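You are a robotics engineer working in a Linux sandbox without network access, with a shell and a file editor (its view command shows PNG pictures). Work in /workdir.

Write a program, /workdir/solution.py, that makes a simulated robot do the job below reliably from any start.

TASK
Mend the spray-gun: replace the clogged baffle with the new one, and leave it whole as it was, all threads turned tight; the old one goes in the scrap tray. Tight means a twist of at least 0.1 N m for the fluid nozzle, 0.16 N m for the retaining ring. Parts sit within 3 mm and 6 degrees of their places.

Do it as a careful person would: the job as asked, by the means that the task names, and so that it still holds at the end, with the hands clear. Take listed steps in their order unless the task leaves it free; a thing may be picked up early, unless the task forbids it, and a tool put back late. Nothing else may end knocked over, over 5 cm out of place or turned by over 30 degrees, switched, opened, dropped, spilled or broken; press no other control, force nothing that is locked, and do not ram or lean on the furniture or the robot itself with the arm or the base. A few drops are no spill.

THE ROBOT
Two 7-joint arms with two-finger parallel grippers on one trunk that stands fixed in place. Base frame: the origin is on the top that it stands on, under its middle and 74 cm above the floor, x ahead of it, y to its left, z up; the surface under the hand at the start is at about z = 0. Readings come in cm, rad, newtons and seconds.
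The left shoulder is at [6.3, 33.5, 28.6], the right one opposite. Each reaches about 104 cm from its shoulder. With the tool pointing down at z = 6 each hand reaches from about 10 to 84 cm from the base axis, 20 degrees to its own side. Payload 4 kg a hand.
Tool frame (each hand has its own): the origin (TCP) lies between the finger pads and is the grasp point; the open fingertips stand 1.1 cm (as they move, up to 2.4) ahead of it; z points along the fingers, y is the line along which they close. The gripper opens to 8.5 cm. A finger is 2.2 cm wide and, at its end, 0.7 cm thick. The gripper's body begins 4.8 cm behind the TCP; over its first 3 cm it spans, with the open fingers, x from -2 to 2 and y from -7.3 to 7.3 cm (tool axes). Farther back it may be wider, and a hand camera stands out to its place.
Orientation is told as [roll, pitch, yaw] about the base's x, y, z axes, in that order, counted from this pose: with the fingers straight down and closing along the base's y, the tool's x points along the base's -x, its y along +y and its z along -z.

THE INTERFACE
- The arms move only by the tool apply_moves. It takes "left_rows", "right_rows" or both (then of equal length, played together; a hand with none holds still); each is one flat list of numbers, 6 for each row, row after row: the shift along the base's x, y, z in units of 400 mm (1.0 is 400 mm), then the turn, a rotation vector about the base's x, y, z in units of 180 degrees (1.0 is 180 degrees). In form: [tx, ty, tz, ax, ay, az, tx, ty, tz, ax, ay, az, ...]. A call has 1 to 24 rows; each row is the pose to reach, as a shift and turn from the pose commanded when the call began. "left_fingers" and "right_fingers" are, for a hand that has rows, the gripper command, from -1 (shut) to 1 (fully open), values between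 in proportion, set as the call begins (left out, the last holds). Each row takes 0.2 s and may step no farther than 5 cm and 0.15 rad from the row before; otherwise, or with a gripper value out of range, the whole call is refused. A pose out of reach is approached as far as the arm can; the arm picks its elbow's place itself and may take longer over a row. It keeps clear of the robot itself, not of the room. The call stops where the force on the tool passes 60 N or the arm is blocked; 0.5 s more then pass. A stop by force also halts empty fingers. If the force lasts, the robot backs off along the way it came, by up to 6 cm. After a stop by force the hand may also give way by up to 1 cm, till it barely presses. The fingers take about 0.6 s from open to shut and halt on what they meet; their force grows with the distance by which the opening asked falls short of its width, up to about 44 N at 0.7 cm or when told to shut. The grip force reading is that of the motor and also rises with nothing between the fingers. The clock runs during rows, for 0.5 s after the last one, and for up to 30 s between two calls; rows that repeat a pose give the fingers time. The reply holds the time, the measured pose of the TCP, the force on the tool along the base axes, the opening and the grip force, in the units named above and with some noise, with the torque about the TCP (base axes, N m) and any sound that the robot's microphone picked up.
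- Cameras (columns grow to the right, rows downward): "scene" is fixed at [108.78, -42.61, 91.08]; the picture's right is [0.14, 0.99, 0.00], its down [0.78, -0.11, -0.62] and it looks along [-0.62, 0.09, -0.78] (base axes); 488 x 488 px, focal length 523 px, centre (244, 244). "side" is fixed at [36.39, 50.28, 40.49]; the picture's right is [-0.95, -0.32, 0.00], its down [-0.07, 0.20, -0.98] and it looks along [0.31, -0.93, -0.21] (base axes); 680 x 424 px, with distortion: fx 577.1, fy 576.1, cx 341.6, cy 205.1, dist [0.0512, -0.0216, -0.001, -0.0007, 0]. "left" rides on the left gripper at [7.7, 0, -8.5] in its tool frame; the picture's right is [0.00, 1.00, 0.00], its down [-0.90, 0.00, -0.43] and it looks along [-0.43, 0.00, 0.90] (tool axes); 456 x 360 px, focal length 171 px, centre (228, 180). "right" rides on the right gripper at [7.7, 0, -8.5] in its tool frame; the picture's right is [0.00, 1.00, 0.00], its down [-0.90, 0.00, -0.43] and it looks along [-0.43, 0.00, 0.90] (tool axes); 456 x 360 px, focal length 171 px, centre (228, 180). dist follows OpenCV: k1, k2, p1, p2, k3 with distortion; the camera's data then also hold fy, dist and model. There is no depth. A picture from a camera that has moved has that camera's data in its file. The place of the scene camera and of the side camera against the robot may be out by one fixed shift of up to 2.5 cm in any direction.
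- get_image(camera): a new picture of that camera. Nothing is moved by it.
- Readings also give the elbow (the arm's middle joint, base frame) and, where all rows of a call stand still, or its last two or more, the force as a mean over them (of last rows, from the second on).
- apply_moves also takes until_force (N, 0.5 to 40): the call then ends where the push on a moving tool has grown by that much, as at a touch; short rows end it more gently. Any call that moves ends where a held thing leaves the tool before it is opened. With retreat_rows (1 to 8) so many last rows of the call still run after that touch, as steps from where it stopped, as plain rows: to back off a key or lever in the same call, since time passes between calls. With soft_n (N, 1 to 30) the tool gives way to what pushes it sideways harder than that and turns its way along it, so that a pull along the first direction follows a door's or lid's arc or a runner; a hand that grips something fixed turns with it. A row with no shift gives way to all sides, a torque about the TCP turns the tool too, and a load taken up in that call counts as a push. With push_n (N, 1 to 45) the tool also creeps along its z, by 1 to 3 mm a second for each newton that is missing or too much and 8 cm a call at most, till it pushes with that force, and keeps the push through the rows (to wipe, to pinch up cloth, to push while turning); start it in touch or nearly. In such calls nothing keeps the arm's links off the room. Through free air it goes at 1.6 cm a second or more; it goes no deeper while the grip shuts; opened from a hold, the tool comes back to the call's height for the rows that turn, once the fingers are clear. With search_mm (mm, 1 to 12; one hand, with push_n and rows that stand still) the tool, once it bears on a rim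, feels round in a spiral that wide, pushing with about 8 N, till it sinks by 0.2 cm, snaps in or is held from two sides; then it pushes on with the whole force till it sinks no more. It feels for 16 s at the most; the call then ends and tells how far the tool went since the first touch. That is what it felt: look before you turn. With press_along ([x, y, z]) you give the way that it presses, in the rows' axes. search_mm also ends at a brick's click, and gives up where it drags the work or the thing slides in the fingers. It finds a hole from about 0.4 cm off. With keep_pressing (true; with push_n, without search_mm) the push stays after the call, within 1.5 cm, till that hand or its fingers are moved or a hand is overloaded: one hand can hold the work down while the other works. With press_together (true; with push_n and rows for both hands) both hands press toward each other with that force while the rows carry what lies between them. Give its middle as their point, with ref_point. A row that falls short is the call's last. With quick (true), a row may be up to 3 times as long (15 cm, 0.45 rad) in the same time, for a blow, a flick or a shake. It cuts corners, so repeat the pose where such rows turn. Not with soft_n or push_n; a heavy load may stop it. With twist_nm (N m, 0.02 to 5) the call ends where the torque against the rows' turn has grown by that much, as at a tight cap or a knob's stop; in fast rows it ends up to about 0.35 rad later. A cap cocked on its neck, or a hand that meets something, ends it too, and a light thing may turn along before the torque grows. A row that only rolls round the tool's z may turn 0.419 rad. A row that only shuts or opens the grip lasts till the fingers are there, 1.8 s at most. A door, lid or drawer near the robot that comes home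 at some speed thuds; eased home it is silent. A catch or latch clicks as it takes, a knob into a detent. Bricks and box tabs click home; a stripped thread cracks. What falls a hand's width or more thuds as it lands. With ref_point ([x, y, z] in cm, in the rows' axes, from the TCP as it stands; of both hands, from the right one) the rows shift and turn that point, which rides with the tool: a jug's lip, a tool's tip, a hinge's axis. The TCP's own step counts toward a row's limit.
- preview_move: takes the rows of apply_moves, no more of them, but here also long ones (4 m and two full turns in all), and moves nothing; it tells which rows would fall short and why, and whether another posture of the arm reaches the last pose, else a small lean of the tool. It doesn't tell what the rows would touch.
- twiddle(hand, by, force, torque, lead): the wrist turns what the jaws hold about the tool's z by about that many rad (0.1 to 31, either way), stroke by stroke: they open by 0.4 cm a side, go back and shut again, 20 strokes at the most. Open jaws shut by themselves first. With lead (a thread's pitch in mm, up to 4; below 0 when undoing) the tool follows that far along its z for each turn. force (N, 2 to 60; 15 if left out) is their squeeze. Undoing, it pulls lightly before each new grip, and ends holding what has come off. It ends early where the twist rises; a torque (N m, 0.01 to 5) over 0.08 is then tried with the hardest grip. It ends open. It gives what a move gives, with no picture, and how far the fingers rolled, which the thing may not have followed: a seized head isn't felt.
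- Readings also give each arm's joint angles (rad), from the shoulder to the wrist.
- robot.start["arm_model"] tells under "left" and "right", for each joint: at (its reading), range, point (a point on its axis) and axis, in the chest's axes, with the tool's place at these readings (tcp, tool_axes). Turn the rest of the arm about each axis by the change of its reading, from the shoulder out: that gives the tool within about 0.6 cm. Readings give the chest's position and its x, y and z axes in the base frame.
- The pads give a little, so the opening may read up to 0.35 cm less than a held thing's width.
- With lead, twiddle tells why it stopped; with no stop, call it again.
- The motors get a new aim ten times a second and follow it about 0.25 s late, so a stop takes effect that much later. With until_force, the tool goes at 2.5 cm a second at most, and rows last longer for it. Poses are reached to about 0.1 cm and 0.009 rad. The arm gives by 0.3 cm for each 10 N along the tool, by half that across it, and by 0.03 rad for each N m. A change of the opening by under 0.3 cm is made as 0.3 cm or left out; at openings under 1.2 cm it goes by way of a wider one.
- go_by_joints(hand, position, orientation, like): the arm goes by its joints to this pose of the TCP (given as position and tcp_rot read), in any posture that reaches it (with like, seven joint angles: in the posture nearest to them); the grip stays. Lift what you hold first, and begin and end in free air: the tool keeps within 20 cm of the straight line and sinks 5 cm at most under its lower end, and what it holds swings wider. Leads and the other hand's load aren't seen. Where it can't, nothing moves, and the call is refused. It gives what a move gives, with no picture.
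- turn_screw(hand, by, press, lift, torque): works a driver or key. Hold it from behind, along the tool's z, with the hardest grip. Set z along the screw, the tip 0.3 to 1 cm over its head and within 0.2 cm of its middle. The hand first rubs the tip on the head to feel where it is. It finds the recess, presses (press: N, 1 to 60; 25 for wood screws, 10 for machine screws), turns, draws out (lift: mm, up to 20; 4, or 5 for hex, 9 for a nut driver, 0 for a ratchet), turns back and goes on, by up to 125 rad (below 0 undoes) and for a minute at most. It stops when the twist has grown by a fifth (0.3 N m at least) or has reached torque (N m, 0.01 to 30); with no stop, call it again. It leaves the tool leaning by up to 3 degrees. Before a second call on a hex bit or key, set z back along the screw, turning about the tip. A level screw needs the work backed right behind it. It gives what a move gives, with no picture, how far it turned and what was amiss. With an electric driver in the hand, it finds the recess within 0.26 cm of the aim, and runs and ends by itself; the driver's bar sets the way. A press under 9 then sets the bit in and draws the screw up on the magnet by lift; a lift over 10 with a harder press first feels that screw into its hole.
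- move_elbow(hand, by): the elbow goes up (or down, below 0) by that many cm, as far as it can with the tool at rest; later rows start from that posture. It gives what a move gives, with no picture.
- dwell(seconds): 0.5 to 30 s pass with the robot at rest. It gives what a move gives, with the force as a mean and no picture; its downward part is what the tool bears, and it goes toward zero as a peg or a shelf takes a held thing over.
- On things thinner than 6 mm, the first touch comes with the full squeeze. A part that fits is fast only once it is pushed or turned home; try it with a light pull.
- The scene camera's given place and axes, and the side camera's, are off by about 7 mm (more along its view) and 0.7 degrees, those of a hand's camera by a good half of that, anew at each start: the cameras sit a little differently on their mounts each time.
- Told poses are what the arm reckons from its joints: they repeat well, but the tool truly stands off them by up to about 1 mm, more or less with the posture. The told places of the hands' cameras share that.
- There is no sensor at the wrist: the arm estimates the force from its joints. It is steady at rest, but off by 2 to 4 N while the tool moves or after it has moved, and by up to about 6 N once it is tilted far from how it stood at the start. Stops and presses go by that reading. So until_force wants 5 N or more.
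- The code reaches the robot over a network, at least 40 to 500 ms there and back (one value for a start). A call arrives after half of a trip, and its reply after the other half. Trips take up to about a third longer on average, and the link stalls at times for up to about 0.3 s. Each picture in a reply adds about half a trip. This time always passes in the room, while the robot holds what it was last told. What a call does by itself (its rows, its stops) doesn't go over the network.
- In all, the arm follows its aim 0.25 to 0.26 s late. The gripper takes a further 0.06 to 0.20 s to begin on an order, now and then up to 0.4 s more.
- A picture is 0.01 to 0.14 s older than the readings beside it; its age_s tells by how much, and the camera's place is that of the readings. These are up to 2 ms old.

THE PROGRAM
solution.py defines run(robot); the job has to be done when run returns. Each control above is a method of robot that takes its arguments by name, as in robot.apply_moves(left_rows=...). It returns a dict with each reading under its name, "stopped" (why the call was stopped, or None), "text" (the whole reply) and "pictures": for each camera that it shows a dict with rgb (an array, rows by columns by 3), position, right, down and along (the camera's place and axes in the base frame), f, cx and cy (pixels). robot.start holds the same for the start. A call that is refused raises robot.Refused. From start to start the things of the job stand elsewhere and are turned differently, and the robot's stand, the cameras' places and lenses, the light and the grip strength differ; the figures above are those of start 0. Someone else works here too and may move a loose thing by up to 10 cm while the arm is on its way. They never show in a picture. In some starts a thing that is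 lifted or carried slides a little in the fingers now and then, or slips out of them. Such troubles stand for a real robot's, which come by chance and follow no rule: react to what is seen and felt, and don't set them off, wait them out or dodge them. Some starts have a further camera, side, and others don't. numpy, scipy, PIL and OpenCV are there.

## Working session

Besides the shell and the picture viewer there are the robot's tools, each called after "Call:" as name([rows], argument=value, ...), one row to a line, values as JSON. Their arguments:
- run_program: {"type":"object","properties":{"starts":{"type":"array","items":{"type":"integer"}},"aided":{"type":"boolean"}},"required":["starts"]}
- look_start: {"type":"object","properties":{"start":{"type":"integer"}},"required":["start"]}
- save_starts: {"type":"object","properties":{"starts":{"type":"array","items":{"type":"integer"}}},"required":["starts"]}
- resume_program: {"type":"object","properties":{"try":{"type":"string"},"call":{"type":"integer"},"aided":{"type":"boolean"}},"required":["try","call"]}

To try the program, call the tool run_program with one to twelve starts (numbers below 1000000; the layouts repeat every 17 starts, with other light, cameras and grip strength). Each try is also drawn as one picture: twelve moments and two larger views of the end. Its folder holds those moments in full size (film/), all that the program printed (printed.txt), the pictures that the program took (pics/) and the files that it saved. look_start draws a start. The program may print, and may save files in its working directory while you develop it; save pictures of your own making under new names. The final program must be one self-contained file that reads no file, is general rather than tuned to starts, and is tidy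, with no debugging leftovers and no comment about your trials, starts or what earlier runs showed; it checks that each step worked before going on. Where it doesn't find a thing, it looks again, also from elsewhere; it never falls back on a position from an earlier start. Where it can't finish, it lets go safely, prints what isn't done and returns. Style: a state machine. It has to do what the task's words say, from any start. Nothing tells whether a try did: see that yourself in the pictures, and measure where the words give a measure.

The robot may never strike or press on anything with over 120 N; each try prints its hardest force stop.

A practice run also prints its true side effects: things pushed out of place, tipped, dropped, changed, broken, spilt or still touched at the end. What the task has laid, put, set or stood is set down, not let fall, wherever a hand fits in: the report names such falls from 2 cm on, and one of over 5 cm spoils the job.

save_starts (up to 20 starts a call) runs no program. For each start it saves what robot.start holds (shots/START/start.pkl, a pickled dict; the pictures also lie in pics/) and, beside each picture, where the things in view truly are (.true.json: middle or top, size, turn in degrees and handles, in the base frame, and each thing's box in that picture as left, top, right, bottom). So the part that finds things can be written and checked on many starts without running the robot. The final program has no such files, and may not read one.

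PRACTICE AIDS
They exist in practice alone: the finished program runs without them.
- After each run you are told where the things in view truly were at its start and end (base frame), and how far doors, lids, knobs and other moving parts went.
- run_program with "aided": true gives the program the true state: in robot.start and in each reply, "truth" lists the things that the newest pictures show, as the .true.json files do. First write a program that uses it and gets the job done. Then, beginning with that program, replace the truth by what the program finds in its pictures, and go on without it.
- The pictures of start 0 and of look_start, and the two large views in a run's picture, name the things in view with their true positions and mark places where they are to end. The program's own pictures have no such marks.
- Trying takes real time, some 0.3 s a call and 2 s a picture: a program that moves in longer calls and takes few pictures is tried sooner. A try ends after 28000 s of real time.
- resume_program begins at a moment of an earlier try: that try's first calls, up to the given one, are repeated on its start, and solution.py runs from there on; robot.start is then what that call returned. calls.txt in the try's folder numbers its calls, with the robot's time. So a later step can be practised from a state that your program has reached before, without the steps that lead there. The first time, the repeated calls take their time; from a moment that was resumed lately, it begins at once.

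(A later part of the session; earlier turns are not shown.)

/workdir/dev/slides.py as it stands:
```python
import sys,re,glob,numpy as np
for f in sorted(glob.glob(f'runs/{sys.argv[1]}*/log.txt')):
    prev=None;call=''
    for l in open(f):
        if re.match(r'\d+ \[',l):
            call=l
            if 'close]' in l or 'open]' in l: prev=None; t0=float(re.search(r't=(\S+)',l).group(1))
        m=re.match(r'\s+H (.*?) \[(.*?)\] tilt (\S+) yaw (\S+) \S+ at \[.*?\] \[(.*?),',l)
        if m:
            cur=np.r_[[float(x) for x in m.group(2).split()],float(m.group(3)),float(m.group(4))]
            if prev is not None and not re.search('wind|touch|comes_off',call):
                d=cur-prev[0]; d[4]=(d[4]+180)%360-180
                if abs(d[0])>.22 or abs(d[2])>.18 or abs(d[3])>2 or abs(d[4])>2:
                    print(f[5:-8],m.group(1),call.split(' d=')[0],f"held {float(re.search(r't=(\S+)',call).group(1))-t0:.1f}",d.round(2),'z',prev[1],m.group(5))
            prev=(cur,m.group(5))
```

```bash
cd /workdir && cat src/c_arm.py && cat dev/mk.sh dev/wrap.py dev/l.py dev/v.py
```

```text
class Eye:
    """The working hand's camera, and how it truly sits on the hand."""

    def __init__(self, robot, arm):
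        self.robot, self.arm = robot, arm
        self.told_mount = arm.pose.inverse() @ told_camera(robot.start["pictures"][arm.side])
        self.mount = self.told_mount
        self.told_shift = np.zeros(3)

    def look(self):
        side = self.arm.side
        view = View(self.robot.get_image(camera=side)["pictures"][side], self.arm.pose, self.arm.gap)
        self.register(view)
        return view

    def register(self, view):
        view.hand = view.told.shifted(-self.told_shift) @ self.told_mount.inverse()
        view.camera = view.hand @ self.mount

    def calibrate(self, views, hands, marks, z):
        """Find the mount from one point at height z, seen from several sides and distances.

        hands are the arm's readings and marks where each view put the point.
        Returns the point and the typical misfit in pixels.
        """
        sightings = [view.camera.inverse().carry(mark) for view, mark in zip(views, marks)]
        terms = np.vstack([np.c_[hand.axes, np.eye(3)[:, :2]] for hand in hands])
        offsets = np.hstack([view.told.place - hand.place for view, hand in zip(views, hands)])
        told = np.linalg.lstsq(terms, offsets, rcond=None)[0]
        turns = Rotation.from_matrix([hand.axes.T @ view.told.axes for view, hand in zip(views, hands)])
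        self.told_mount, self.told_shift = Pose(told[:3], turns.mean().as_matrix()), np.r_[told[3:], 0]

        def misfit(unknown):
            self.mount = self.told_mount @ Pose(unknown[:3], spin(unknown[3:6]))
            rows = [unknown[:3] / 0.25, unknown[3:6] / 0.004]
            for view, seen in zip(views, sightings):
                self.register(view)
                expected = view.camera.inverse().carry([*unknown[6:], z])
                across = (expected[:2] / expected[2] - seen[:2] / seen[2]) * view.focal
                rows.append(np.r_[across / 0.4, (expected[2] - seen[2]) / (0.0005 * seen[2] ** 2)])
            return np.hstack(rows)

        solution = least_squares(misfit, np.r_[np.zeros(6), marks[-1][:2]], loss="soft_l1").x
        across = misfit(solution)[6:].reshape(-1, 3)[:, :2] * 0.4
        return np.r_[solution[6:], z], np.median(np.linalg.norm(across, axis=1))


# -------------------------------------------------------------------- moving

class Arm:
    """One arm. A hand's pose has the base's axes when the fingers point down and close along y."""

    SWING = 150 * DEG

    def __init__(self, robot, side):
        self.robot, self.side = robot, side
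        self.shoulder = np.add(robot.start["chest position"], robot.start["arm_model"][side]["point"][1])
        self.held_width = 0.0
        self.read(robot.start)
        self.aim = self.pose

    def read(self, reply):
        angles = reply[f"{self.side}_tcp_rot"]
        self.pose = Pose(reply[f"{self.side}_position"], Rotation.from_euler("xyz", angles).as_matrix())
        self.gap = reply[f"{self.side}_finger_gap"]
        self.twist = reply[f"{self.side}_moment"][2]

    def middle_yaw(self, pose):
        """The yaw at which the wrist is in the middle of its range."""
        x, y, _ = pose.place - self.shoulder
        return np.pi + np.arctan2(y, x)

    def swing(self, pose):
        return wrap(pose.yaw - self.middle_yaw(pose))

    def play(self, rows, gap=None, **options):
        """Run rows of shift and turn; True if nothing stopped them."""
        if gap is not None:
            options[f"{self.side}_fingers"] = float(np.clip(gap / 4.25 - 1, -1, 1))
        options[f"{self.side}_rows"] = (np.array(rows) / ([40] * 3 + [np.pi] * 3)).ravel().tolist()
        reply = self.robot.apply_moves(**options)
        self.read(reply)
        if reply["stopped"] or "out of reach" in reply["text"]:
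            self.aim = self.pose
        else:
            self.aim = Pose(self.aim.place + rows[-1][:3], spin(rows[-1][3:]) @ self.aim.axes)
        if self.gap < self.held_width - 0.9:
            self.held_width = 0.0
            raise Slipped
        return not reply["stopped"]

    def go(self, goal, gap=None, step=3.0, **options):
        """Go straight to goal, turning the way that the wrist's range allows."""
        def coordinates(pose):
            lean = Rotation.from_matrix(spin(-UP * pose.yaw) @ pose.axes).as_rotvec()
            return np.r_[pose.place, lean, self.middle_yaw(pose) + self.swing(pose)]

        start, end = coordinates(self.aim), coordinates(goal)
        way = end - start
        count = int(max(np.linalg.norm(way[:3]) / step, np.linalg.norm(way[3:]) / 0.125)) + 1
        for leg in np.array_split(np.linspace(start, end, count + 1)[1:], -(-count // 24)):
            turns = spin(UP * leg[:, 6:]) @ spin(leg[:, 3:6]) @ self.aim.axes.T
            if not self.play(np.c_[leg[:, :3] - self.aim.place, Rotation.from_matrix(turns).as_rotvec()],
                             gap, **options):
                return False
        # Rows count from the commanded pose, which no reading tells: keep its reckoning from drifting.
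        lag = Rotation.from_matrix(self.pose.axes @ self.aim.axes.T).as_rotvec()
        self.aim = Pose(0.7 * self.aim.place + 0.3 * self.pose.place, spin(0.3 * lag) @ self.aim.axes)
        return True

    def move(self, goal, gap=None):
        """Go through free air."""
        if not (self.go(goal, gap) or self.go(goal, gap, step=1.0, until_force=15)):
            raise Stuck("the arm is blocked")

    def touch(self, goal):
        """Go gently towards goal until something is met."""
        self.go(goal, step=0.25, until_force=6)

    def roll(self, angle, rise=0.0, **options):
        count = int(abs(angle) / 0.4) + 1
        return self.play(np.linspace(np.zeros(6), [0, 0, rise, 0, 0, angle], count + 1)[1:], **options)

    def open(self, gap):
        self.held_width = 0.0
        self.play(np.zeros((1, 6)), gap)

    def close(self, width):
        """Shut the fingers; True if they hold something of this width."""
        self.play(np.zeros((1, 6)), 0.0)
        if self.gap > width + 0.15:
            self.play(np.zeros((3, 6)))
        self.held_width = width if abs(self.gap - width) < 0.35 else 0.0
        return self.held_width > 0


def hand_outline(gap):
    """Points that fill the fingers, knuckles, wrist, camera and brackets of a hand."""
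    inner = gap / 2
    boxes = [(-4, 4, -4, 4, 9, 24), (3.5, 5.8, -2, 2, 8.8, 13.2),
             (-9.8, -4, -1.5, 1.5, 7.8, 12), (-9, -3, -4.6, 4.6, 13.5, 16.5)]
    for side in (-1, 1):
        boxes += [(-1.1, 1.1, side * inner, side * (inner + 1.3), -finger_length(gap), 2.5),
                  (-2, 2, side * inner, side * (inner + 2.6), 2.5, 6), (-2, 2, 0, side * 7, 6, 10)]
    return np.vstack([list(product(*(np.linspace(a, b, int(abs(b - a) / 1.5) + 2)
                                     for a, b in np.reshape(box, (3, 2))))) for box in boxes])


def clearance(points, obstacles):
    """The least distance of points from boxes, each a frame and its bounds; below 0 inside."""
    distances = []
    for frame, bounds in obstacles:
        local = frame.inverse().carry(points)
        beyond = np.maximum(bounds[::2] - local, local - bounds[1::2])
        distances.append((np.linalg.norm(np.maximum(beyond, 0), axis=1) + np.minimum(beyond.max(1), 0)).min())
    return min(distances)


#!/bin/sh
cd /workdir; cat src/a_head.py src/b_see.py src/c_arm.py src/d_job.py "$@" > solution.py; python -c "import solution" && wc -l solution.py; rm -rf __pycache__


# ---- development logging (not part of the final program)
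import pickle, time, traceback
class Spy:
    def __init__(self, robot):
        self.r=robot; self.start=robot.start; self.Refused=robot.Refused
        self.log=open('log.txt','w'); self.n=0; self.truth={}; self.shots=[]; self.job=None; self.state=''
        self.note(robot.start)
    def p(self,*a): print(*a,file=self.log)
    def note(self,reply):
        j=self.job
        for t in reply.get('truth') or []:
            o=self.truth.get(t['name']); self.truth[t['name']]=t
            if 'centre' not in t: continue
            if j and j.arm and j.arm.held_width and j.part and t['name']==j.part.name:
                if 'right_position' in reply:
                    h=Pose(reply['right_position'],Rotation.from_euler('xyz',reply['right_tcp_rot']).as_matrix())
                    self.p('      H',t['name'],h.inverse().carry(t['centre']).round(2),'tilt',t['tilt'],'yaw',round(wrap(t['yaw']-h.yaw/DEG,360)),t['yaw'],'at',t['centre'][:2],t['foot_top_z'])
            elif o and (np.abs(np.array(o['centre'])-t['centre']).max()>0.15 or abs(wrap(o['yaw']-t['yaw'],360))>1.5 or abs(o['tilt']-t['tilt'])>1):
                self.p('      MOVED',t['name'],o['centre'],o['yaw'],'->',t['centre'],t['yaw'],'tilt',t['tilt'])
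    def apply_moves(self,**k):
        r=self.r.apply_moves(**k); self.n+=1
        side='right' if 'right_rows' in k else 'left'; rows=k[side+'_rows']
        extra=[l[:90] for l in r['text'].split('\n') if not l.startswith(('left_','right_','chest','time_s','truth','right joints','left joints'))]
        who='/'.join(f.name for f in traceback.extract_stack()[-6:-2] if f.name not in('run','go','w'))
        self.p(f"{self.n} [{who}] t={r['time_s']} d={(np.array(rows[-6:-3])*40).round(2)} {rows[-1]*180:.0f} p={r[side+'_position']} e={(np.array(r[side+'_tcp_rot'])/DEG).round(1)} F={r[side+'_contact_force']} Mz={r[side+'_moment'][2]} gap={r[side+'_finger_gap']} q7={r[side+'_joint angles'][6]}",*extra)
        self.note(r); return r
    def get_image(self,camera):
        r=self.r.get_image(camera=camera); self.n+=1; self.p(self.n,'pic',len(self.shots),camera); self.note(r)
        j=self.job
        self.shots.append(dict(tag=self.state,cam=camera,pic=r['pictures'][camera],truth=dict(self.truth),fits=[],gap=j.arm.gap if j.arm else 0))
        return r
def run(robot):
    global fit
    np.set_printoptions(suppress=True,precision=2,linewidth=200)
    spy=Spy(robot); job=spy.job=Job(spy); t0=time.time(); trail=[]
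    names={id(v):k for k,v in globals().items() if isinstance(v,Shape)}
    fit0=fit; last=[None]
    def fit(shape,guess,views,*a,**k):
        pose,score=fit0(shape,guess,views,*a,**k); last[0]=(pose,score)
        if spy.shots and len(views)==1: spy.shots[-1]['fits'].append((names.get(id(shape)),pose.place,pose.axes,score))
        return pose,score
    reg=Eye.register
    def register(self,view):
        reg(self,view)
        if not hasattr(view,'shot'): view.shot=spy.shots[-1]
        view.shot.update(camera=(view.camera.place,view.camera.axes),hand=(view.hand.place,view.hand.axes))
    Eye.register=register
    cal=Eye.calibrate
    def calibrate(self,*a):
        r=cal(self,*a); e=self.told_mount.inverse()@self.mount
        spy.p('   CAL',r,e.place,Rotation.from_matrix(e.axes).as_rotvec()/DEG,self.told_mount.place,self.told_shift); return r
    Eye.calibrate=calibrate
    def hook(name,after):
        f=getattr(job,name)
        def w(*a,**k):
            r=f(*a,**k); after(r,*a); return r
        setattr(job,name,w)
    def vs(thing):
        t=spy.truth.get(thing.name)
        return f"true {t['centre']} yaw {t['yaw']} tilt {t['tilt']}" if t else ''
    def s_after(r,thing,view,*a):
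        pose,score=last[0]
        spy.p('   SIGHT',thing.name,r,f'score {score:.2f}',pose.carry(thing.shape.middle),f'yaw {pose.yaw/DEG:.1f} tilt {pose.tilt/DEG:.0f}','tint',np.array([view.contrast(thing.shape,pose,t) for t in (BLUE,GREEN,RED,BRASS,DARK)]),vs(thing))
    hook('sight',s_after)
    hook('notice',lambda r,thing,*a: spy.p('   NOTICE',thing.name,r,thing.pose and (thing.pose.place,round(thing.pose.yaw/DEG)),vs(thing)))
    hook('check_hold',lambda r: spy.p('   HOLD mid',job.hold.carry(job.part.shape.middle),'lean',job.hold.axes[:2,2]/DEG,f'yaw {job.hold.yaw/DEG:.1f} score {last[0][1]:.2f}'))
    for s in State:
        if s is State.DONE: continue
        def w(f=getattr(job,s.name.lower()),s=s):
            spy.state=f"{s.name} {job.part.name if job.part else ''}"; spy.p('==',spy.state)
            trail.append('|' if s is State.NEXT_PART else s.name[:3].lower()+('' if s.name in('GRIP','LIFT') else str(spy.n))); return f()
        setattr(job,s.name.lower(),w)
    try:
        if 'prepare' in globals(): prepare(job,spy)
        job.run()
    except Exception: traceback.print_exc(); print(traceback.format_exc()[-1200:])
    finally:
        print(' '.join(trail),f'real {time.time()-t0:.0f}')
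        if spy.truth:
            for c in ('right','scene'): spy.get_image(c)
            print({k[:9]:(t['centre'],t['yaw'],t['tilt']) for k,t in spy.truth.items() if k in('fluid nozzle','clogged baffle','new baffle')})
        pickle.dump(spy.shots,open('shots.pkl','wb')); spy.log.close()
import sys,re
run,a,b=sys.argv[1],int(sys.argv[2]),int(sys.argv[3]); n=0
for l in open(f'runs/{run}/log.txt'):
    m=re.match(r'(\d+) ',l)
    if m: n=int(m.group(1))
    if a<=n<=b:
        l=re.sub(r' q7=\S+','',l.rstrip()).replace(', ',' ').replace('(right hand): the force on the tool changed by as much as was asked','TOUCH').replace('stopped in row','stop')
        l=re.sub(r'  +',' ',l)
        print(l[:230])
import pickle,sys,time,glob
exec(''.join(open(f'src/{f}.py').read() for f in('a_head','b_see','c_arm')))
np.set_printoptions(suppress=True,precision=2,linewidth=200)
def load(run): return pickle.load(open(f'runs/{run}/shots.pkl','rb'))
def view(s):
    v=View(s['pic'],Pose(*s['hand']) if 'hand' in s else None,s['gap'])
    if 'camera' in s: v.camera=Pose(*s['camera'])
    v.rgb=s['pic']['rgb']; return v
def overlay(v,items,half=45,k=4,text='',c=None):
    if c is None: c=v.project(items[0][1].carry(items[0][0].middle)) if items and half<150 else v.centre
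    o=c-half
    im=cv2.warpAffine(v.rgb[:,:,::-1].copy(),np.array([[k,0,-o[0]*k],[0,k,-o[1]*k]]),(int(2*half*k),int(2*half*k)),flags=cv2.INTER_CUBIC)
    for shape,pose in items:
        for q in (v.project(pose.carry(v.edges(shape,pose)[:,:3]))-o)*k:
            cv2.circle(im,(int(q[0]*16),int(q[1]*16)),8,(255,0,255),-1,cv2.LINE_AA,4)
    cv2.putText(im,text,(3,14),0,.45,(0,0,0),3);cv2.putText(im,text,(3,14),0,.45,(0,255,255),1)
    return im
def montage(ims,width=1500,name='view/a.png'):
    h=max(i.shape[0] for i in ims);w=max(i.shape[1] for i in ims)
    ims=[np.pad(i,((0,h-i.shape[0]),(0,w-i.shape[1]),(0,0))) for i in ims]
    n=min(len(ims),max(1,width//w))
    while len(ims)%n: ims.append(ims[0]*0)
    cv2.imwrite(name,np.vstack([np.hstack(ims[j:j+n]) for j in range(0,len(ims),n)]))
if __name__=='__main__':
    half,k=float(sys.argv[1]),float(sys.argv[2]); ims=[]
    for a in sys.argv[3:]:
        run,idx=a.split(':'); S=load(run)
        for i in idx.split(','):
            s=S[int(i)]; best={}
            for f in s['fits']:
                if f[0] and (f[0] not in best or f[3]>best[f[0]][3]): best[f[0]]=f
            ims.append(overlay(view(s),[(globals()[f[0]],Pose(f[1],f[2])) for f in best.values()],half,k,f"{run[4:]}:{i} {s['tag']} "+' '.join(f'{f[3]:.2f}' for f in best.values())))
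    montage(ims)
```

```bash
cd /workdir && cat src/d_job.py
```

```text
# ------------------------------------------------------------------- the job

TRAVEL_Z, LOOKOUT_Z = 23.5, 32.0

# The room that the gun takes up: head, body, knob, clamp and plate, about the foot of its axis.
GUN_BOXES = [(-2.2, 2.2, -2.2, 2.2, 0, 17.3), (-5.5, 13.8, -1.5, 1.5, 0, 10.5), (-1, 1, -3.2, 0, 0, 8.5),
             (4.5, 10.5, -3, 5.5, 0, 6.5), (-5.5, 12.5, -6, 6, -2, 1.2)]

# Where a part that meets a rim is tried next, along and across the finger pads.
PECKS = 0.14 * np.array([(0, 0, 0), (1, 0, 0), (-1, 0, 0), (0, 1, 0), (0, -1, 0),
                         (2, 0, 0), (-2, 0, 0), (3, 0, 0), (-3, 0, 0)])


@dataclass(eq=False)
class Thing:
    name: str
    shape: Shape
    radius: float = 0.0     # of the spot by which it is first noticed
    tint: object = None
    period: float = 0.0     # the turn after which it looks the same; 0 if it is round
    pose: Pose = None       # where it was last seen


@dataclass(eq=False)
class Part(Thing):
    width: float = 0.0      # between the fingers
    reach: float = 0.0      # the TCP's height over its foot when gripped
    seat: float = 0.0       # its foot's height on the gun
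    entry: float = 0.0      # the height of what it has to pass on its way there
    pitch: float = 0.0
    turns: int = 0
    twist: float = 0.0      # the torque to tighten to, with room for the error of its reading
    mounted: bool = True
    threaded: bool = False


class State(Enum):
    FIND_GUN = auto()
    SURVEY = auto()
    NEXT_PART = auto()
    SEARCH = auto()
    GRIP = auto()
    UNSCREW = auto()
    LIFT = auto()
    PARK = auto()
    REST = auto()
    SCRAP = auto()
    MOUNT = auto()
    TIGHTEN = auto()
    INSPECT = auto()
    DONE = auto()


class Job:
    MOST_VISITS = 8

    def __init__(self, robot):
        self.robot = robot
        self.ring = Part("retaining ring", RING, 2.2, BLUE, width=4.36, reach=2.6, seat=HEAD_Z,
                         entry=GUN_TOP_Z, pitch=0.125, turns=3, twist=0.45, threaded=True)
        self.cap = Part("air cap", CAP, 1.5, None, np.pi, width=2.67, reach=3.1, seat=15.2, entry=17.5)
        self.nozzle = Part("fluid nozzle", NOZZLE, 1.0, None, 60 * DEG, width=1.67, reach=4.5, seat=13.3,
                           entry=15.2, pitch=0.1, turns=4, twist=0.33, threaded=True)
        self.old = Part("clogged baffle", BAFFLE, 1.6, None, width=3.15, reach=2.55, seat=SEAT_Z, entry=SEAT_Z)
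        self.new = Part("new baffle", BAFFLE, 1.6, GREEN, width=3.15, reach=2.55, seat=SEAT_Z, entry=SEAT_Z,
                        mounted=False)
        self.parts = [self.ring, self.cap, self.nozzle, self.old, self.new]
        self.tray = Thing("scrap tray", TRAY, 4.5, RED, np.pi)
        self.stand = Thing("nozzle rest", REST, 0.62, None, 90 * DEG)
        self.seat = Thing("gun's seat", SEAT)
        self.beneath = {self.new: self.seat, self.nozzle: self.new, self.cap: self.new, self.ring: self.cap}
        self.plan = [(self.ring, State.PARK), (self.cap, State.PARK), (self.nozzle, State.REST),
                     (self.old, State.SCRAP), (self.new, State.MOUNT), (self.nozzle, State.MOUNT),
                     (self.cap, State.MOUNT), (self.ring, State.MOUNT)]
        self.arm = self.eye = self.gun = self.board = self.cap_yaw = None
        self.part = self.errand = self.hold = None
        self.visits = Counter()

    def run(self):
        state = State.FIND_GUN
        try:
            while state is not State.DONE:
                self.visits[state] += 1
                if self.visits[state] > self.MOST_VISITS:
                    raise Stuck(f"the step {state.name} keeps failing")
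                try:
                    state = getattr(self, state.name.lower())()
                except Slipped:
                    state = State.SEARCH
            print("Done: the new baffle is in, both threads are tight and the old baffle is in the tray.")
        except (Stuck, self.robot.Refused) as trouble:
            self.give_up(trouble)

    # States

    def find_gun(self):
        """Find the gun's head from afar, choose the arm and move the other one aside."""
        pictures = self.robot.start["pictures"]
        found = [head for name in ("scene", "left", "right") for head in heads(View(pictures[name]), (55, 0), 75)]
        score, self.gun = max(found, key=lambda head: head[0], default=(0.0, None))
        if score < 0.6:
            raise Stuck("the gun is not to be seen")
        side, other, away = ("right", "left", 1) if self.gun.place[1] < 0 else ("left", "right", -1)
        idle = Arm(self.robot, other)
        idle.move(Pose([36, 24 * away, max(idle.pose.z, LOOKOUT_Z)], idle.pose.axes))
        self.arm = Arm(self.robot, side)
        self.eye = Eye(self.robot, self.arm)
        return State.SURVEY

    def survey(self):
        """Circle over the gun: calibrate the camera on its head and find the other things."""
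        views, hands, poses = [], [], []
        head, slack = self.gun, 2.0
        for z, swing in ((LOOKOUT_Z, -135), (LOOKOUT_Z, 45), (22, 135), (22, 45), (22, -45), (22, -135), (18, -135)):
            self.arm.move(upright(head.place, self.arm.middle_yaw(head) + swing * DEG).at_height(z), gap=8.5)
            views.append(self.eye.look())
            if poses:
                head, score = fit(HEAD, head.at_height(HEAD_Z), views[-1:], leeway((0.5, 0.5, 0.3), (0, 0, 4)))
            else:
                score, head = max(heads(views[-1], head.place, 25), key=lambda head: head[0], default=(0.0, None))
            if score < 0.6:
                self.arm.move(self.arm.pose.at_height(LOOKOUT_Z))
                return State.FIND_GUN
            hands.append(self.arm.pose)
            poses.append(head)
        mark, misfit = self.eye.calibrate(views, hands, [pose.carry(3 * UP) for pose in poses], HEAD_Z + 3)
        if misfit > 1.5:
            self.arm.move(self.arm.pose.at_height(LOOKOUT_Z))
            return State.SURVEY

        guesses = [upright(mark, yaw).at_height(BOARD_Z) for yaw in np.arange(8) * 45 * DEG]
        self.gun, _ = best_fit(PLATE, guesses, views, leeway((0, 0, 0), (0, 0, 20)))
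        self.cap_yaw = np.median([wrap(pose.yaw - poses[-1].yaw) for pose in poses]) + poses[-1].yaw - self.gun.yaw
        guesses = [self.gun @ Pose([x, y, 0]) for x in (-3, 3) for y in (-3, 3)]
        self.board, _ = best_fit(BOARD, guesses, views, leeway((2.5, 2.5, 0), axes=self.gun.axes))
        for part in self.parts:
            if part.mounted:
                part.pose = upright(mark, self.gun.yaw + self.cap_yaw).at_height(part.seat)
        for thing, tint in ((self.stand, DARK), (self.tray, RED), (self.new, GREEN)):
            if not self.notice(thing, tint, views, mark, 40):
                raise Stuck(f"the {thing.name} is not to be seen")
        return State.NEXT_PART

    def next_part(self):
        self.visits.clear()
        if not self.plan:
            return State.INSPECT
        self.part, self.errand = self.plan.pop(0)
        return State.GRIP

    def search(self):
        part = self.part
        self.arm.open(part.width + 1.5)
        self.arm.move(self.arm.aim.at_height(TRAVEL_Z + 3))
        self.arm.open(8.5)
        view = self.eye.look()
        if part.tint is None or not self.notice(part, part.tint, [view], part.pose.place, 25):
            raise Stuck(f"the {part.name} is not to be seen")
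        part.mounted = False
        return State.GRIP

    def grip(self):
        """Close in on the part, looking at it again at each stage, and take it."""
        part = self.part
        opening = part.width + 1.6
        hand = self.grasp(part)
        self.travel(hand.shifted(4.5 * UP), opening)
        if not self.sight(part, self.eye.look(), 0.5):
            return State.SEARCH
        hand = self.grasp(part, hand.yaw)
        if apart(hand, self.arm.pose) > 0.4:
            self.arm.move(hand.shifted(4.5 * UP))
        if not self.arm.go(hand, step=0.5, until_force=10):
            self.arm.move(self.arm.aim.at_height(hand.z + 4.5))
            return State.GRIP
        if not self.take(part):
            return State.SEARCH
        return State.UNSCREW if part.threaded else State.LIFT

    def unscrew(self):
        part = self.part
        angle = part.turns * TURN + 60 * DEG
        for _ in range(4):
            self.wind(angle)
            if self.comes_off():
                part.threaded = False
                return State.LIFT
            angle = np.pi
        raise Stuck(f"the {part.name} does not come off")

    def lift(self):
        part = self.part
        top = part.entry + part.reach + 0.5 if part.mounted else self.arm.pose.z + 2
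        if not self.arm.go(self.arm.aim.at_height(top), step=0.4, until_force=12):
            return State.LIFT
        part.mounted = False
        return self.errand

    def park(self):
        """Set the part down on a free spot of the board."""
        part = self.part
        spot = self.free_spot()
        hand = self.roomiest(part, [self.hand_over(spot, yaw) for yaw in self.yaws(spot)], self.work_yaw())
        self.travel(hand.shifted(3 * UP))
        self.check_hold()
        return State.NEXT_PART if self.set_down(spot, hand.yaw) else State.SEARCH

    def rest(self):
        """Stand the nozzle in the hole of its block."""
        part, stand = self.part, self.stand
        hand = self.roomiest(part, [self.hand_over(stand.pose, yaw) for yaw in self.yaws(stand.pose)], self.work_yaw())
        self.travel(hand @ Pose([2.5, 0, 3.5]))
        if not self.sight(stand, self.check_hold(), 0.4):
            raise Stuck("the nozzle's rest is not to be seen")
        if not self.insert(stand.pose, hand.yaw, REST_Z):
            return State.REST
        return State.NEXT_PART if self.let_go(BOARD_Z) else State.SEARCH

    def scrap(self):
        """Lay the old baffle in the tray."""
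        part, tray = self.part, self.tray
        spot = tray.pose.at_height(TRAY_FLOOR_Z)
        hand = self.roomiest(part, [self.hand_over(spot, yaw) for yaw in self.yaws(spot)], self.work_yaw())
        for height in (10, 3.5):
            self.travel(hand.shifted(height * UP))
            view = self.check_hold()
            if not self.sight(tray, view, 0.4) or apart(tray.pose, spot) > 0.8:
                self.arm.move(self.arm.aim.at_height(LOOKOUT_Z))
                if not self.notice(tray, RED, [self.check_hold()], spot.place, 30):
                    raise Stuck("the tray is not to be seen")
                return State.SCRAP
        return State.NEXT_PART if self.set_down(spot, hand.yaw) else State.SEARCH

    def mount(self):
        """Put the part on the gun, aiming at what it goes onto."""
        part = self.part
        base = self.beneath[part]
        z = part.seat + part.turns * part.pitch
        if base is self.seat:
            base.pose = self.gun.at_height(SEAT_Z)
        self.travel(self.hand_over(self.gun.at_height(part.entry), self.work_yaw()) @ Pose([2.5, 0, 2.2]))
        view = self.check_hold()
        if part is self.cap:
            view.cover(NOZZLE, self.nozzle.pose)
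        before = base.pose
        if not self.sight(base, view, 0.3):
            raise Stuck("the gun is not where it was")
        self.gun = self.gun.shifted(base.pose.place - before.place)
        goal = Pose((self.gun.place + base.pose.place) / 2 if part is self.nozzle else base.pose.place).at_height(z)
        yaw = self.work_yaw()
        if part is self.cap:
            yaw += wrap(self.gun.yaw + self.cap_yaw - self.hold.yaw - yaw, np.pi)
        if not self.insert(goal, yaw, part.entry):
            return State.MOUNT
        part.mounted, part.threaded = True, part.turns > 0
        if not self.let_go(z):
            return State.SEARCH
        if part.threaded:
            return State.TIGHTEN
        if apart(part.pose, goal) > 0.18 or (part is self.cap and abs(self.cap_error()) > 3 * DEG):
            return State.GRIP
        return State.NEXT_PART

    def tighten(self):
        """Start the thread, run the part down and draw it up in small steps."""
        part = self.part
        if not self.take(part):
            return State.SEARCH
        hand = self.arm.aim
        self.arm.touch(hand.shifted(-0.2 * UP))
        self.wind(-TURN)
        if self.comes_off():
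            part.threaded = False
            return State.LIFT
        self.wind(30 * DEG - (part.turns - 1) * TURN, twist_nm=0.5)
        twists = []
        for _ in range(120):
            self.wind(-3.5 * DEG, spare=0 if twists else 80 * DEG)
            twists.append(self.arm.twist)
            if twists[-1] - np.clip(np.median(twists[:5]), 0, 0.2) > part.twist:
                if not self.let_go(part.seat):
                    raise Stuck(f"the {part.name} is tight but not home")
                return State.NEXT_PART
        raise Stuck(f"the {part.name} does not get tight")

    def inspect(self):
        """See that the head is whole and its horns stand as they did; then clear the hand."""
        self.travel(upright(self.gun.place, self.work_yaw()).at_height(22), 6.0)
        guess = upright(self.gun.place, self.gun.yaw + self.cap_yaw).at_height(HEAD_Z)
        head, score = fit(HEAD, guess, [self.eye.look()], leeway((0.2, 0.2, 0), (0, 0, 15)))
        if score < 0.6:
            raise Stuck("the gun's head does not look whole")
        self.cap.pose = head.at_height(self.cap.seat)
        error = self.cap_error()
        if abs(error) > 3.5 * DEG:
            self.arm.touch(self.grasp(self.cap).shifted(0.4 * UP))
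            if self.arm.close(self.cap.width):
                self.arm.roll(-error)
            self.arm.open(6.0)
            return State.INSPECT
        self.arm.move(self.arm.aim.at_height(LOOKOUT_Z), gap=8.5)
        return State.DONE

    def give_up(self, trouble):
        print(f"Not done: {trouble}.")

    # Looking

    def notice(self, thing, tint, views, around, reach):
        """Find a thing that stands on the board anywhere in the views."""
        yaws = np.arange(0, thing.period or 0.1, 30 * DEG)
        found = [best_fit(thing.shape, [upright(place, yaw).at_height(BOARD_Z) for yaw in yaws], views,
                          leeway((0.25 * thing.radius,) * 2 + (0,), (0, 0, 12 * bool(thing.period))))
                 for place in spots(views, tint, BOARD_Z + 1.2, thing.radius, around, reach)]
        pose, score = max(found, key=lambda find: find[1], default=(None, 0.0))
        if score > 0.6:
            thing.pose = pose
        return score > 0.6

    def sight(self, thing, view, slack):
        """Look for a thing close to where it should be; True if it is there."""
        turn = min(thing.period / DEG / 3, 20)
        floor = {self.nozzle: max(REST_Z, thing.pose.z + 1.5)}.get(thing, -np.inf)
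        pose, score = fit(thing.shape, thing.pose, [view], leeway((slack, slack, 0), (0, 0, turn)), floor)
        there = score > 0.45 and (thing.tint is None or view.contrast(thing.shape, pose, thing.tint) > 0.1)
        if there:
            thing.pose = pose
        return there

    def check_hold(self):
        """See how the part sits in the fingers now. Returns the view, without the part."""
        part, view = self.part, self.eye.look()
        slide, tip = (0.1, 1.5) if part is self.nozzle else (0.2, 4)
        ways = leeway((0.25, 0.05, slide), (0, tip, 6 if part is self.cap else 0), view.hand.axes)
        pose, score = fit(part.shape, view.hand @ self.hold, [view], ways)
        self.hold = view.hand.inverse() @ pose
        view.cover(part.shape, pose)
        return view

    def cap_error(self):
        return wrap(self.cap.pose.yaw - self.gun.yaw - self.cap_yaw, np.pi)

    # Choosing poses

    def work_yaw(self):
        """The hand's yaw at the gun: the fingers close along the gun, with the wrist near its middle."""
        middle = self.arm.middle_yaw(self.gun)
        return middle + wrap(self.gun.yaw + 90 * DEG - middle, np.pi)

    def yaws(self, pose, first=None, step=15 * DEG):
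        yaws = (self.work_yaw() if first is None else first) + np.arange(0, TURN - 0.01, step)
        return yaws[np.abs(wrap(yaws - self.arm.middle_yaw(pose))) <= Arm.SWING]

    def obstacles(self, part):
        """What the hand must keep off while it handles part."""
        behind = np.sign(self.board.inverse().carry(self.gun.place)[1])
        boxes = [(self.gun, box) for box in GUN_BOXES]
        boxes.append((self.board, (-60, 60, *sorted([18 * behind, 60 * behind]), -5, 26)))
        boxes.append((self.stand.pose, (-2.5, 2.5, -2.5, 2.5, -2, 1.4)))
        for side in (-1, 1):
            boxes += [(self.tray.pose, (side * 5.3 - 0.2, side * 5.3 + 0.2, -4.3, 4.3, 0, 2.5)),
                      (self.tray.pose, (-5.5, 5.5, side * 4.1 - 0.2, side * 4.1 + 0.2, 0, 2.5))]
        for other in self.parts:
            if other is not part and not other.mounted:
                r = other.radius
                boxes.append((other.pose, (-r, r, -r, r, 0, 2 * other.shape.middle[2])))
        return boxes

    def roomiest(self, part, hands, liked_yaw):
        """Of the hand poses with room enough around them, the one nearest to a yaw."""
        outline, obstacles = hand_outline(part.width + 1.6), self.obstacles(part)

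        def merit(hand):
            points = hand.carry(outline)
            room = sum(min(clearance(points, [obstacle]), 2.0) for obstacle in obstacles)
            return room - 0.3 * abs(wrap(hand.yaw - liked_yaw))

        return max(hands, key=merit)

    def grasp(self, part, liked_yaw=None):
        if liked_yaw is None:
            liked_yaw = self.arm.middle_yaw(part.pose) - Arm.SWING if part.threaded else self.work_yaw()
        if part.period:
            yaws = self.yaws(part.pose, part.pose.yaw + 90 * DEG, min(part.period, 90 * DEG))
        else:
            yaws = np.r_[liked_yaw, self.yaws(part.pose)]
        hands = [upright(part.pose.place + part.reach * UP, yaw) for yaw in yaws]
        if part.mounted:
            return min(hands, key=lambda hand: abs(wrap(hand.yaw - liked_yaw)))
        return self.roomiest(part, hands, liked_yaw)

    def hand_over(self, goal, yaw):
        """The hand's pose that stands the held part upright with its foot at goal."""
        axis = self.hold.axes[:, 2]
        lean = -np.arctan2(axis[0], axis[2])
        axes = spin(UP * yaw) @ spin(ACROSS * lean * (abs(lean) > 2.5 * DEG))
        return Pose(goal.place - axes @ self.hold.place, axes)

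    def free_spot(self):
        """A place on the board with room all round, near the gun."""
        obstacles = self.obstacles(self.part) + [(self.tray.pose, (-5.5, 5.5, -4.3, 4.3, 0, 2.5))]

        def merit(local):
            place = self.board.carry(local)
            room = min(clearance(place[None], obstacles), 36 - abs(local[0]), 16 - abs(local[1]), 7.0)
            return room - 0.02 * np.linalg.norm(place - self.stand.pose.place) - 0.04 * np.linalg.norm(place - self.gun.place)

        return self.board @ Pose(max(product(range(-30, 31), range(-12, 13), [0]), key=merit))

    # Handling

    def travel(self, hand, gap=None):
        """Go to a pose, over the top of the gun unless it is close by."""
        here = self.arm.aim
        if apart(here, hand) > 3.5 or abs(wrap(here.yaw - hand.yaw)) > 20 * DEG:
            if here.z < TRAVEL_Z - 1.6:
                self.arm.move(here.at_height(TRAVEL_Z))
            if hand.z < TRAVEL_Z - 1.6:
                self.arm.move(hand.at_height(TRAVEL_Z), gap)
        self.arm.move(hand, gap)

    def take(self, part):
        """With the open fingers round the part: centre on it and shut them."""
        if not self.sight(part, self.eye.look(), 0.25):
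            return False
        hand = self.grasp(part, self.arm.aim.yaw)
        if np.linalg.norm(hand.place - self.arm.pose.place) > 0.12 or abs(wrap(hand.yaw - self.arm.pose.yaw)) > 3 * DEG:
            self.arm.move(hand)
        if not self.arm.close(part.width):
            return False
        self.hold = self.arm.pose.inverse() @ part.pose
        self.hold.place[1] = 0.0
        return True

    def wind(self, angle, spare=0.0, **options):
        """Turn the gripped part along its thread, with a new grip whenever the wrist runs out.

        spare is how much of the wrist's range must be left at the end.
        """
        arm, part, sense, left = self.arm, self.part, np.sign(angle), abs(angle)
        while left > 1e-3:
            room = Arm.SWING - sense * arm.swing(arm.aim)
            if room < min(left + spare, 100 * DEG):
                sixths = min(np.ceil((left + spare - room) / (60 * DEG)), (2 * Arm.SWING - room + 5 * DEG) // (60 * DEG))
                arm.open(part.width + 1.4)
                if not (arm.roll(-sense * sixths * 60 * DEG) and arm.close(part.width)):
                    raise Slipped
                continue
            stroke = min(left, room)
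            if not arm.roll(sense * stroke, sense * stroke / TURN * part.pitch, **options):
                return
            left -= stroke

    def comes_off(self):
        """Pull lightly on the gripped part; if it holds, go back."""
        start, z = self.arm.aim, self.arm.pose.z
        self.arm.go(start.at_height(z + 1.0), step=0.1, until_force=9)
        if self.arm.pose.z > z + 0.6:
            return True
        self.arm.go(start.at_height(z))
        return False

    def insert(self, goal, yaw, entry):
        """Lower the part to goal past the height entry, feeling for the way where it meets a rim."""
        arm, hand = self.arm, self.hand_over(goal, yaw)
        clear = hand.shifted((entry - goal.z + 0.6) * UP)
        height = clear.z
        for peck in PECKS:
            aim = hand @ Pose(peck)
            arm.move(aim.at_height(height))
            arm.touch(aim.shifted(-0.7 * UP))
            if arm.pose.z < hand.z + 0.35:
                return True
            height = arm.pose.z + 0.5
        arm.move(clear)
        return False

    def set_down(self, spot, yaw):
        hand = self.hand_over(spot, yaw)
        self.arm.move(hand.shifted(UP))
        for _ in range(3):
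            self.arm.touch(hand.shifted(-0.8 * UP))
            if self.arm.pose.z < hand.z + 0.4:
                break
        return self.let_go(spot.z)

    def let_go(self, z):
        """Open the fingers; True if the part then stands there with its foot at height z."""
        part = self.part
        pose = self.arm.pose @ self.hold
        part.pose = upright(pose.place, pose.yaw).at_height(z)
        self.arm.open(part.width + 1.6)
        return self.sight(part, self.eye.look(), 0.25)


def run(robot):
    Job(robot).run()
```

```bash
cd /workdir && python dev/l.py 010_start6 218 230; echo; python dev/l.py 010_start14 52 62; echo; python dev/l.py 010_start9 244 256; grep -l "left the tool" runs/*/*.txt
```

```text
218 pic 36 right
 SIGHT air cap True score 1.77 [ 68.93 -34.23 2.81] yaw 135.9 tilt 0 tint [-0.28 0.11 0.01 0.61 0.3 ] true [69.0 -34.2 2.9] yaw 136.0 tilt 0
219 [grip/take/move] t=399.5 d=[ 0.08 -0.02 -0.01] 1 p=[68.85 -34.25 4.31] e=[ 0.2 0.3 -133.9] F=[2.1 -2.0 -0.9] Mz=0.04 gap=4.24
220 [grip/take/close] t=400.5 d=[0. 0. 0.] 0 p=[68.85 -34.25 4.31] e=[ 0.2 0.3 -133.9] F=[2.2 -1.6 -0.6] Mz=0.03 gap=2.69
== LIFT air cap
221 [lift] t=402.2 d=[0. 0. 2.01] 0 p=[68.88 -34.3 6.31] e=[ 0.2 0.3 -133.9] F=[1.3 -1.5 0.3] Mz=0.02 gap=2.69
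 H air cap [-0.08 0.08 -1.41] tilt 0 yaw -91 135.0 at [69.0 -34.3] [3.2 6.5]
== MOUNT air cap
222 [mount/travel/move] t=403.8 d=[ 0. 0. 17.19] 0 p=[68.88 -34.21 19.96] e=[ 0.2 0.4 -133.9] F=[1.1 -1.4 -0.8] Mz=0.07 gap=0.0 stop 5 (right hand): the held thing left the tool; the commanded pose is now the
 H air cap [ -0.39 7.37 -17.39] tilt 98 yaw 45 -89.0 at [74.6 -39.0] [0.2 5.1]
== SEARCH air cap
223 [search/open] t=405.0 d=[0. 0. 0.] 0 p=[68.87 -34.22 19.95] e=[ 0.2 0.4 -133.9] F=[1.2 -1.5 -0.5] Mz=0.09 gap=4.24
 MOVED air cap [74.6 -39.0 2.6] -89.0 -> [75.6 -42.4 2.6] 116.0 tilt 98
224 [search/move] t=406.1 d=[0. 0. 6.54] -0 p=[68.87 -34.27 26.53] e=[ 0.3 0.4 -133.9] F=[2.5 -1.4 -0.4] Mz=0.05 gap=4.24
225 [search/open] t=407.5 d=[0. 0. 0.] 0 p=[68.88 -34.26 26.53] e=[ 0.2 0.4 -133.9] F=[2.5 -0.9 0.3] Mz=0.04 gap=8.51
226 pic 37 right
227 pic 38 right
228 pic 39 scene

52 pic 13 right
 SIGHT air cap True score 1.87 [ 57.54 -40.68 16.82] yaw 132.8 tilt 0 tint [-0.31 0.11 0.1 0.83 0.27] true [57.6 -40.6 16.8] yaw 135.0 tilt 0
53 [grip/take/move] t=131.4 d=[-0.05 -0.05 0. ] -2 p=[57.59 -40.68 18.3] e=[ -0.1 0.1 -137.2] F=[0.9 0.2 -0.3] Mz=0.03 gap=4.25
54 [grip/take/close] t=132.6 d=[0. 0. 0.] 0 p=[57.59 -40.66 18.3] e=[ -0.1 0.1 -137.3] F=[1.3 0.3 -0.2] Mz=0.05 gap=2.69
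== LIFT air cap
55 [lift] t=134.9 d=[0. 0. 2.8] 0 p=[57.58 -40.71 21.16] e=[ -0.1 0.1 -137.3] F=[0.6 -1.0 -0.6] Mz=-0.01 gap=0.0 stop 8 (right hand): the held thing left the tool; the commanded pose is now the
 H air cap [-0.02 0.01 -4.36] tilt 0 yaw -87 136.0 at [57.6 -40.7] [15.2 18.5]
== SEARCH air cap
56 [search/open] t=136.1 d=[0. 0. 0.] 0 p=[57.58 -40.71 21.13] e=[ -0.1 0.1 -137.3] F=[0.6 -0.9 -0.6] Mz=-0.01 gap=4.15
57 [search/move] t=137.0 d=[0. 0. 5.34] 0 p=[57.54 -40.67 26.56] e=[ -0.1 0.1 -137.3] F=[0.5 -0.6 1.3] Mz=-0.04 gap=4.15
58 [search/open] t=138.2 d=[0. 0. 0.] 0 p=[57.52 -40.71 26.5] e=[ -0.1 0.1 -137.2] F=[0.2 0.0 0.3] Mz=-0.12 gap=8.52
59 pic 14 right
60 pic 15 right
61 pic 16 scene

244 [grip/travel/move] t=447.8 d=[-0.05 -0.02 4.49] 2 p=[54.09 -37.08 22.8] e=[ -0.1 -0.1 -136.6] F=[-0.1 -2.9 0.8] Mz=0.17 gap=4.29
245 pic 46 right
 SIGHT air cap True score 1.83 [ 54.12 -37.06 16.81] yaw 132.7 tilt 0 tint [-0.24 0.11 0.03 0.63 0.04] true [54.2 -37.0 16.8] yaw 132.0 tilt 0
246 [grip] t=450.9 d=[ 0.02 -0. -4.5 ] -1 p=[54.15 -37.06 18.23] e=[ -0.1 -0.2 -137.1] F=[0.8 -3.8 1.0] Mz=0.01 gap=4.29
247 pic 47 right
 SIGHT air cap True score 1.97 [ 54.12 -37.04 16.81] yaw 132.3 tilt 0 tint [-0.13 0.08 0.09 0.74 0.2 ] true [54.2 -37.0 16.8] yaw 132.0 tilt 0
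248 [grip/take/close] t=452.9 d=[0. 0. 0.] 0 p=[54.16 -37.07 18.3] e=[ -0.1 -0.1 -137.1] F=[0.6 -3.9 1.2] Mz=0.02 gap=2.67
== LIFT air cap
249 [lift] t=455.1 d=[0. 0. 2.82] -0 p=[54.12 -37.09 21.1] e=[ -0.1 -0.1 -137.1] F=[-2.0 -1.3 0.7] Mz=0.07 gap=0.0 stop 8 (right hand): the held thing left the tool; the commanded pose is now the
 H air cap [ 0.01 0. -4.3 ] tilt 0 yaw -91 132.0 at [54.1 -37.1] [15.2 18.5]
== SEARCH air cap
250 [search/open] t=456.4 d=[0. 0. 0.] 0 p=[54.12 -37.09 21.08] e=[ -0.1 -0.1 -137.1] F=[-1.9 -1.5 0.6] Mz=0.07 gap=4.16
251 [search/move] t=457.5 d=[0. 0. 5.4] -0 p=[54.13 -37.06 26.53] e=[ 0. 0. -137.1] F=[0.9 -1.9 0.9] Mz=0.08 gap=4.16
252 [search/open] t=458.8 d=[0. 0. 0.] 0 p=[54.14 -37.07 26.5] e=[ 0. -0.1 -137.1] F=[0.8 -1.9 1.2] Mz=0.09 gap=8.53
253 pic 48 right
254 pic 49 right
255 pic 50 scene
runs/005_start0/printed.txt
runs/008_start7/log.txt
runs/010_start14/log.txt
runs/010_start6/log.txt
runs/010_start7/log.txt
runs/010_start9/log.txt
```

```bash
cd /workdir && ls runs/010_start6 runs/010_start6/film | head -40; tail -8 runs/010_start6/calls.txt | cut -c1-400; python dev/slides.py 010 | head -60
```

```text
runs/010_start6:
calls.txt
film
film.png
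log.txt
pics
printed.txt
shots.pkl
solution.py

runs/010_start6/film:
00_0s.png
01_30s.png
02_67s.png
03_86s.png
04_113s.png
05_137s.png
06_173s.png
07_207s.png
08_259s.png
09_303s.png
10_374s.png
11_408s.png
221 402.2 s apply_moves
222 403.8 s apply_moves
223 405.0 s apply_moves
224 406.1 s apply_moves
225 407.5 s apply_moves
226 407.5 s get_image
227 407.7 s get_image
228 407.8 s get_image
010_start0 retaining ring 38 [park/travel/move] t=118.4 held 15.4 [-0.07 -0.08  0.01  0.    3.  ] z 20.8 20.8
010_start0 retaining ring 41 [park/set_down/move] t=122.8 held 19.8 [ 0.03 -0.02  0.46  0.    2.  ] z 4.2 2.6
010_start1 fluid nozzle 92 [rest/travel/move] t=221.7 held 9.9 [ 0.01  0.11 -0.21  0.    1.  ] z 19.0 18.7
010_start1 clogged baffle 113 [scrap/set_down/move] t=248.2 held 9.1 [ 0.06  0.   -0.09  3.    0.  ] z 5.1 2.4
010_start1 new baffle 136 [mount/insert/move] t=278.8 held 7.8 [ 0.03  0.02 -0.09  3.    1.  ] z 16.3 14.8
010_start1 new baffle 148 [mount/insert/move] t=292.3 held 3.5 [-0.01 -0.05 -0.04  3.   -1.  ] z 16.5 14.8
010_start1 air cap 224 [mount/travel/move] t=420.9 held 6.5 [0.08 0.01 0.07 0.   8.  ] z 20.4 19.6
010_start1 retaining ring 239 [mount/travel/move] t=444.2 held 6.2 [ 0.06 -0.07 -0.05  0.    4.  ] z 20.9 20.7
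010_start11 clogged baffle 111 [scrap/set_down/move] t=263.6 held 11.1 [0.09 0.02 0.05 3.   0.  ] z 5.2 2.6
010_start12 clogged baffle 113 [scrap/set_down/move] t=246.3 held 8.9 [ 0.02 -0.05  0.03  6.    0.  ] z 5.1 3.0
010_start12 new baffle 129 [mount/insert/move] t=270.0 held 8.3 [-0.07  0.02  0.04  4.    0.  ] z 16.3 14.9
010_start6 fluid nozzle 104 [rest/travel/move] t=234.2 held 6.0 [-0.01  0.07 -0.19  1.    0.  ] z 15.6 18.7
010_start6 air cap 222 [mount/travel/move] t=403.8 held 3.3 [ -0.31   7.29 -15.98  98.   136.  ] z 3.2 0.2
010_start7 clogged baffle 109 [scrap/travel/move] t=265.3 held 6.2 [ 0.22 -0.07 -0.02  0.   19.  ] z 21.0 20.9
010_start7 clogged baffle 114 [scrap/set_down/move] t=270.7 held 11.6 [ 0.03  0.02 -0.03  5.    0.  ] z 5.2 2.6
010_start7 air cap 208 [mount/travel/move] t=436.6 held 3.8 [ -0.9   -4.62 -15.13  97.   134.  ] z 3.2 0.7
010_start9 retaining ring 37 [park/travel/move] t=109.2 held 10.9 [-0.05  0.03 -0.01  0.   -7.  ] z 19.1 21.0
010_start9 new baffle 125 [mount/travel/move] t=270.8 held 5.4 [ 0.07  0.07  0.01  0.   -6.  ] z 21.0 21.0
```

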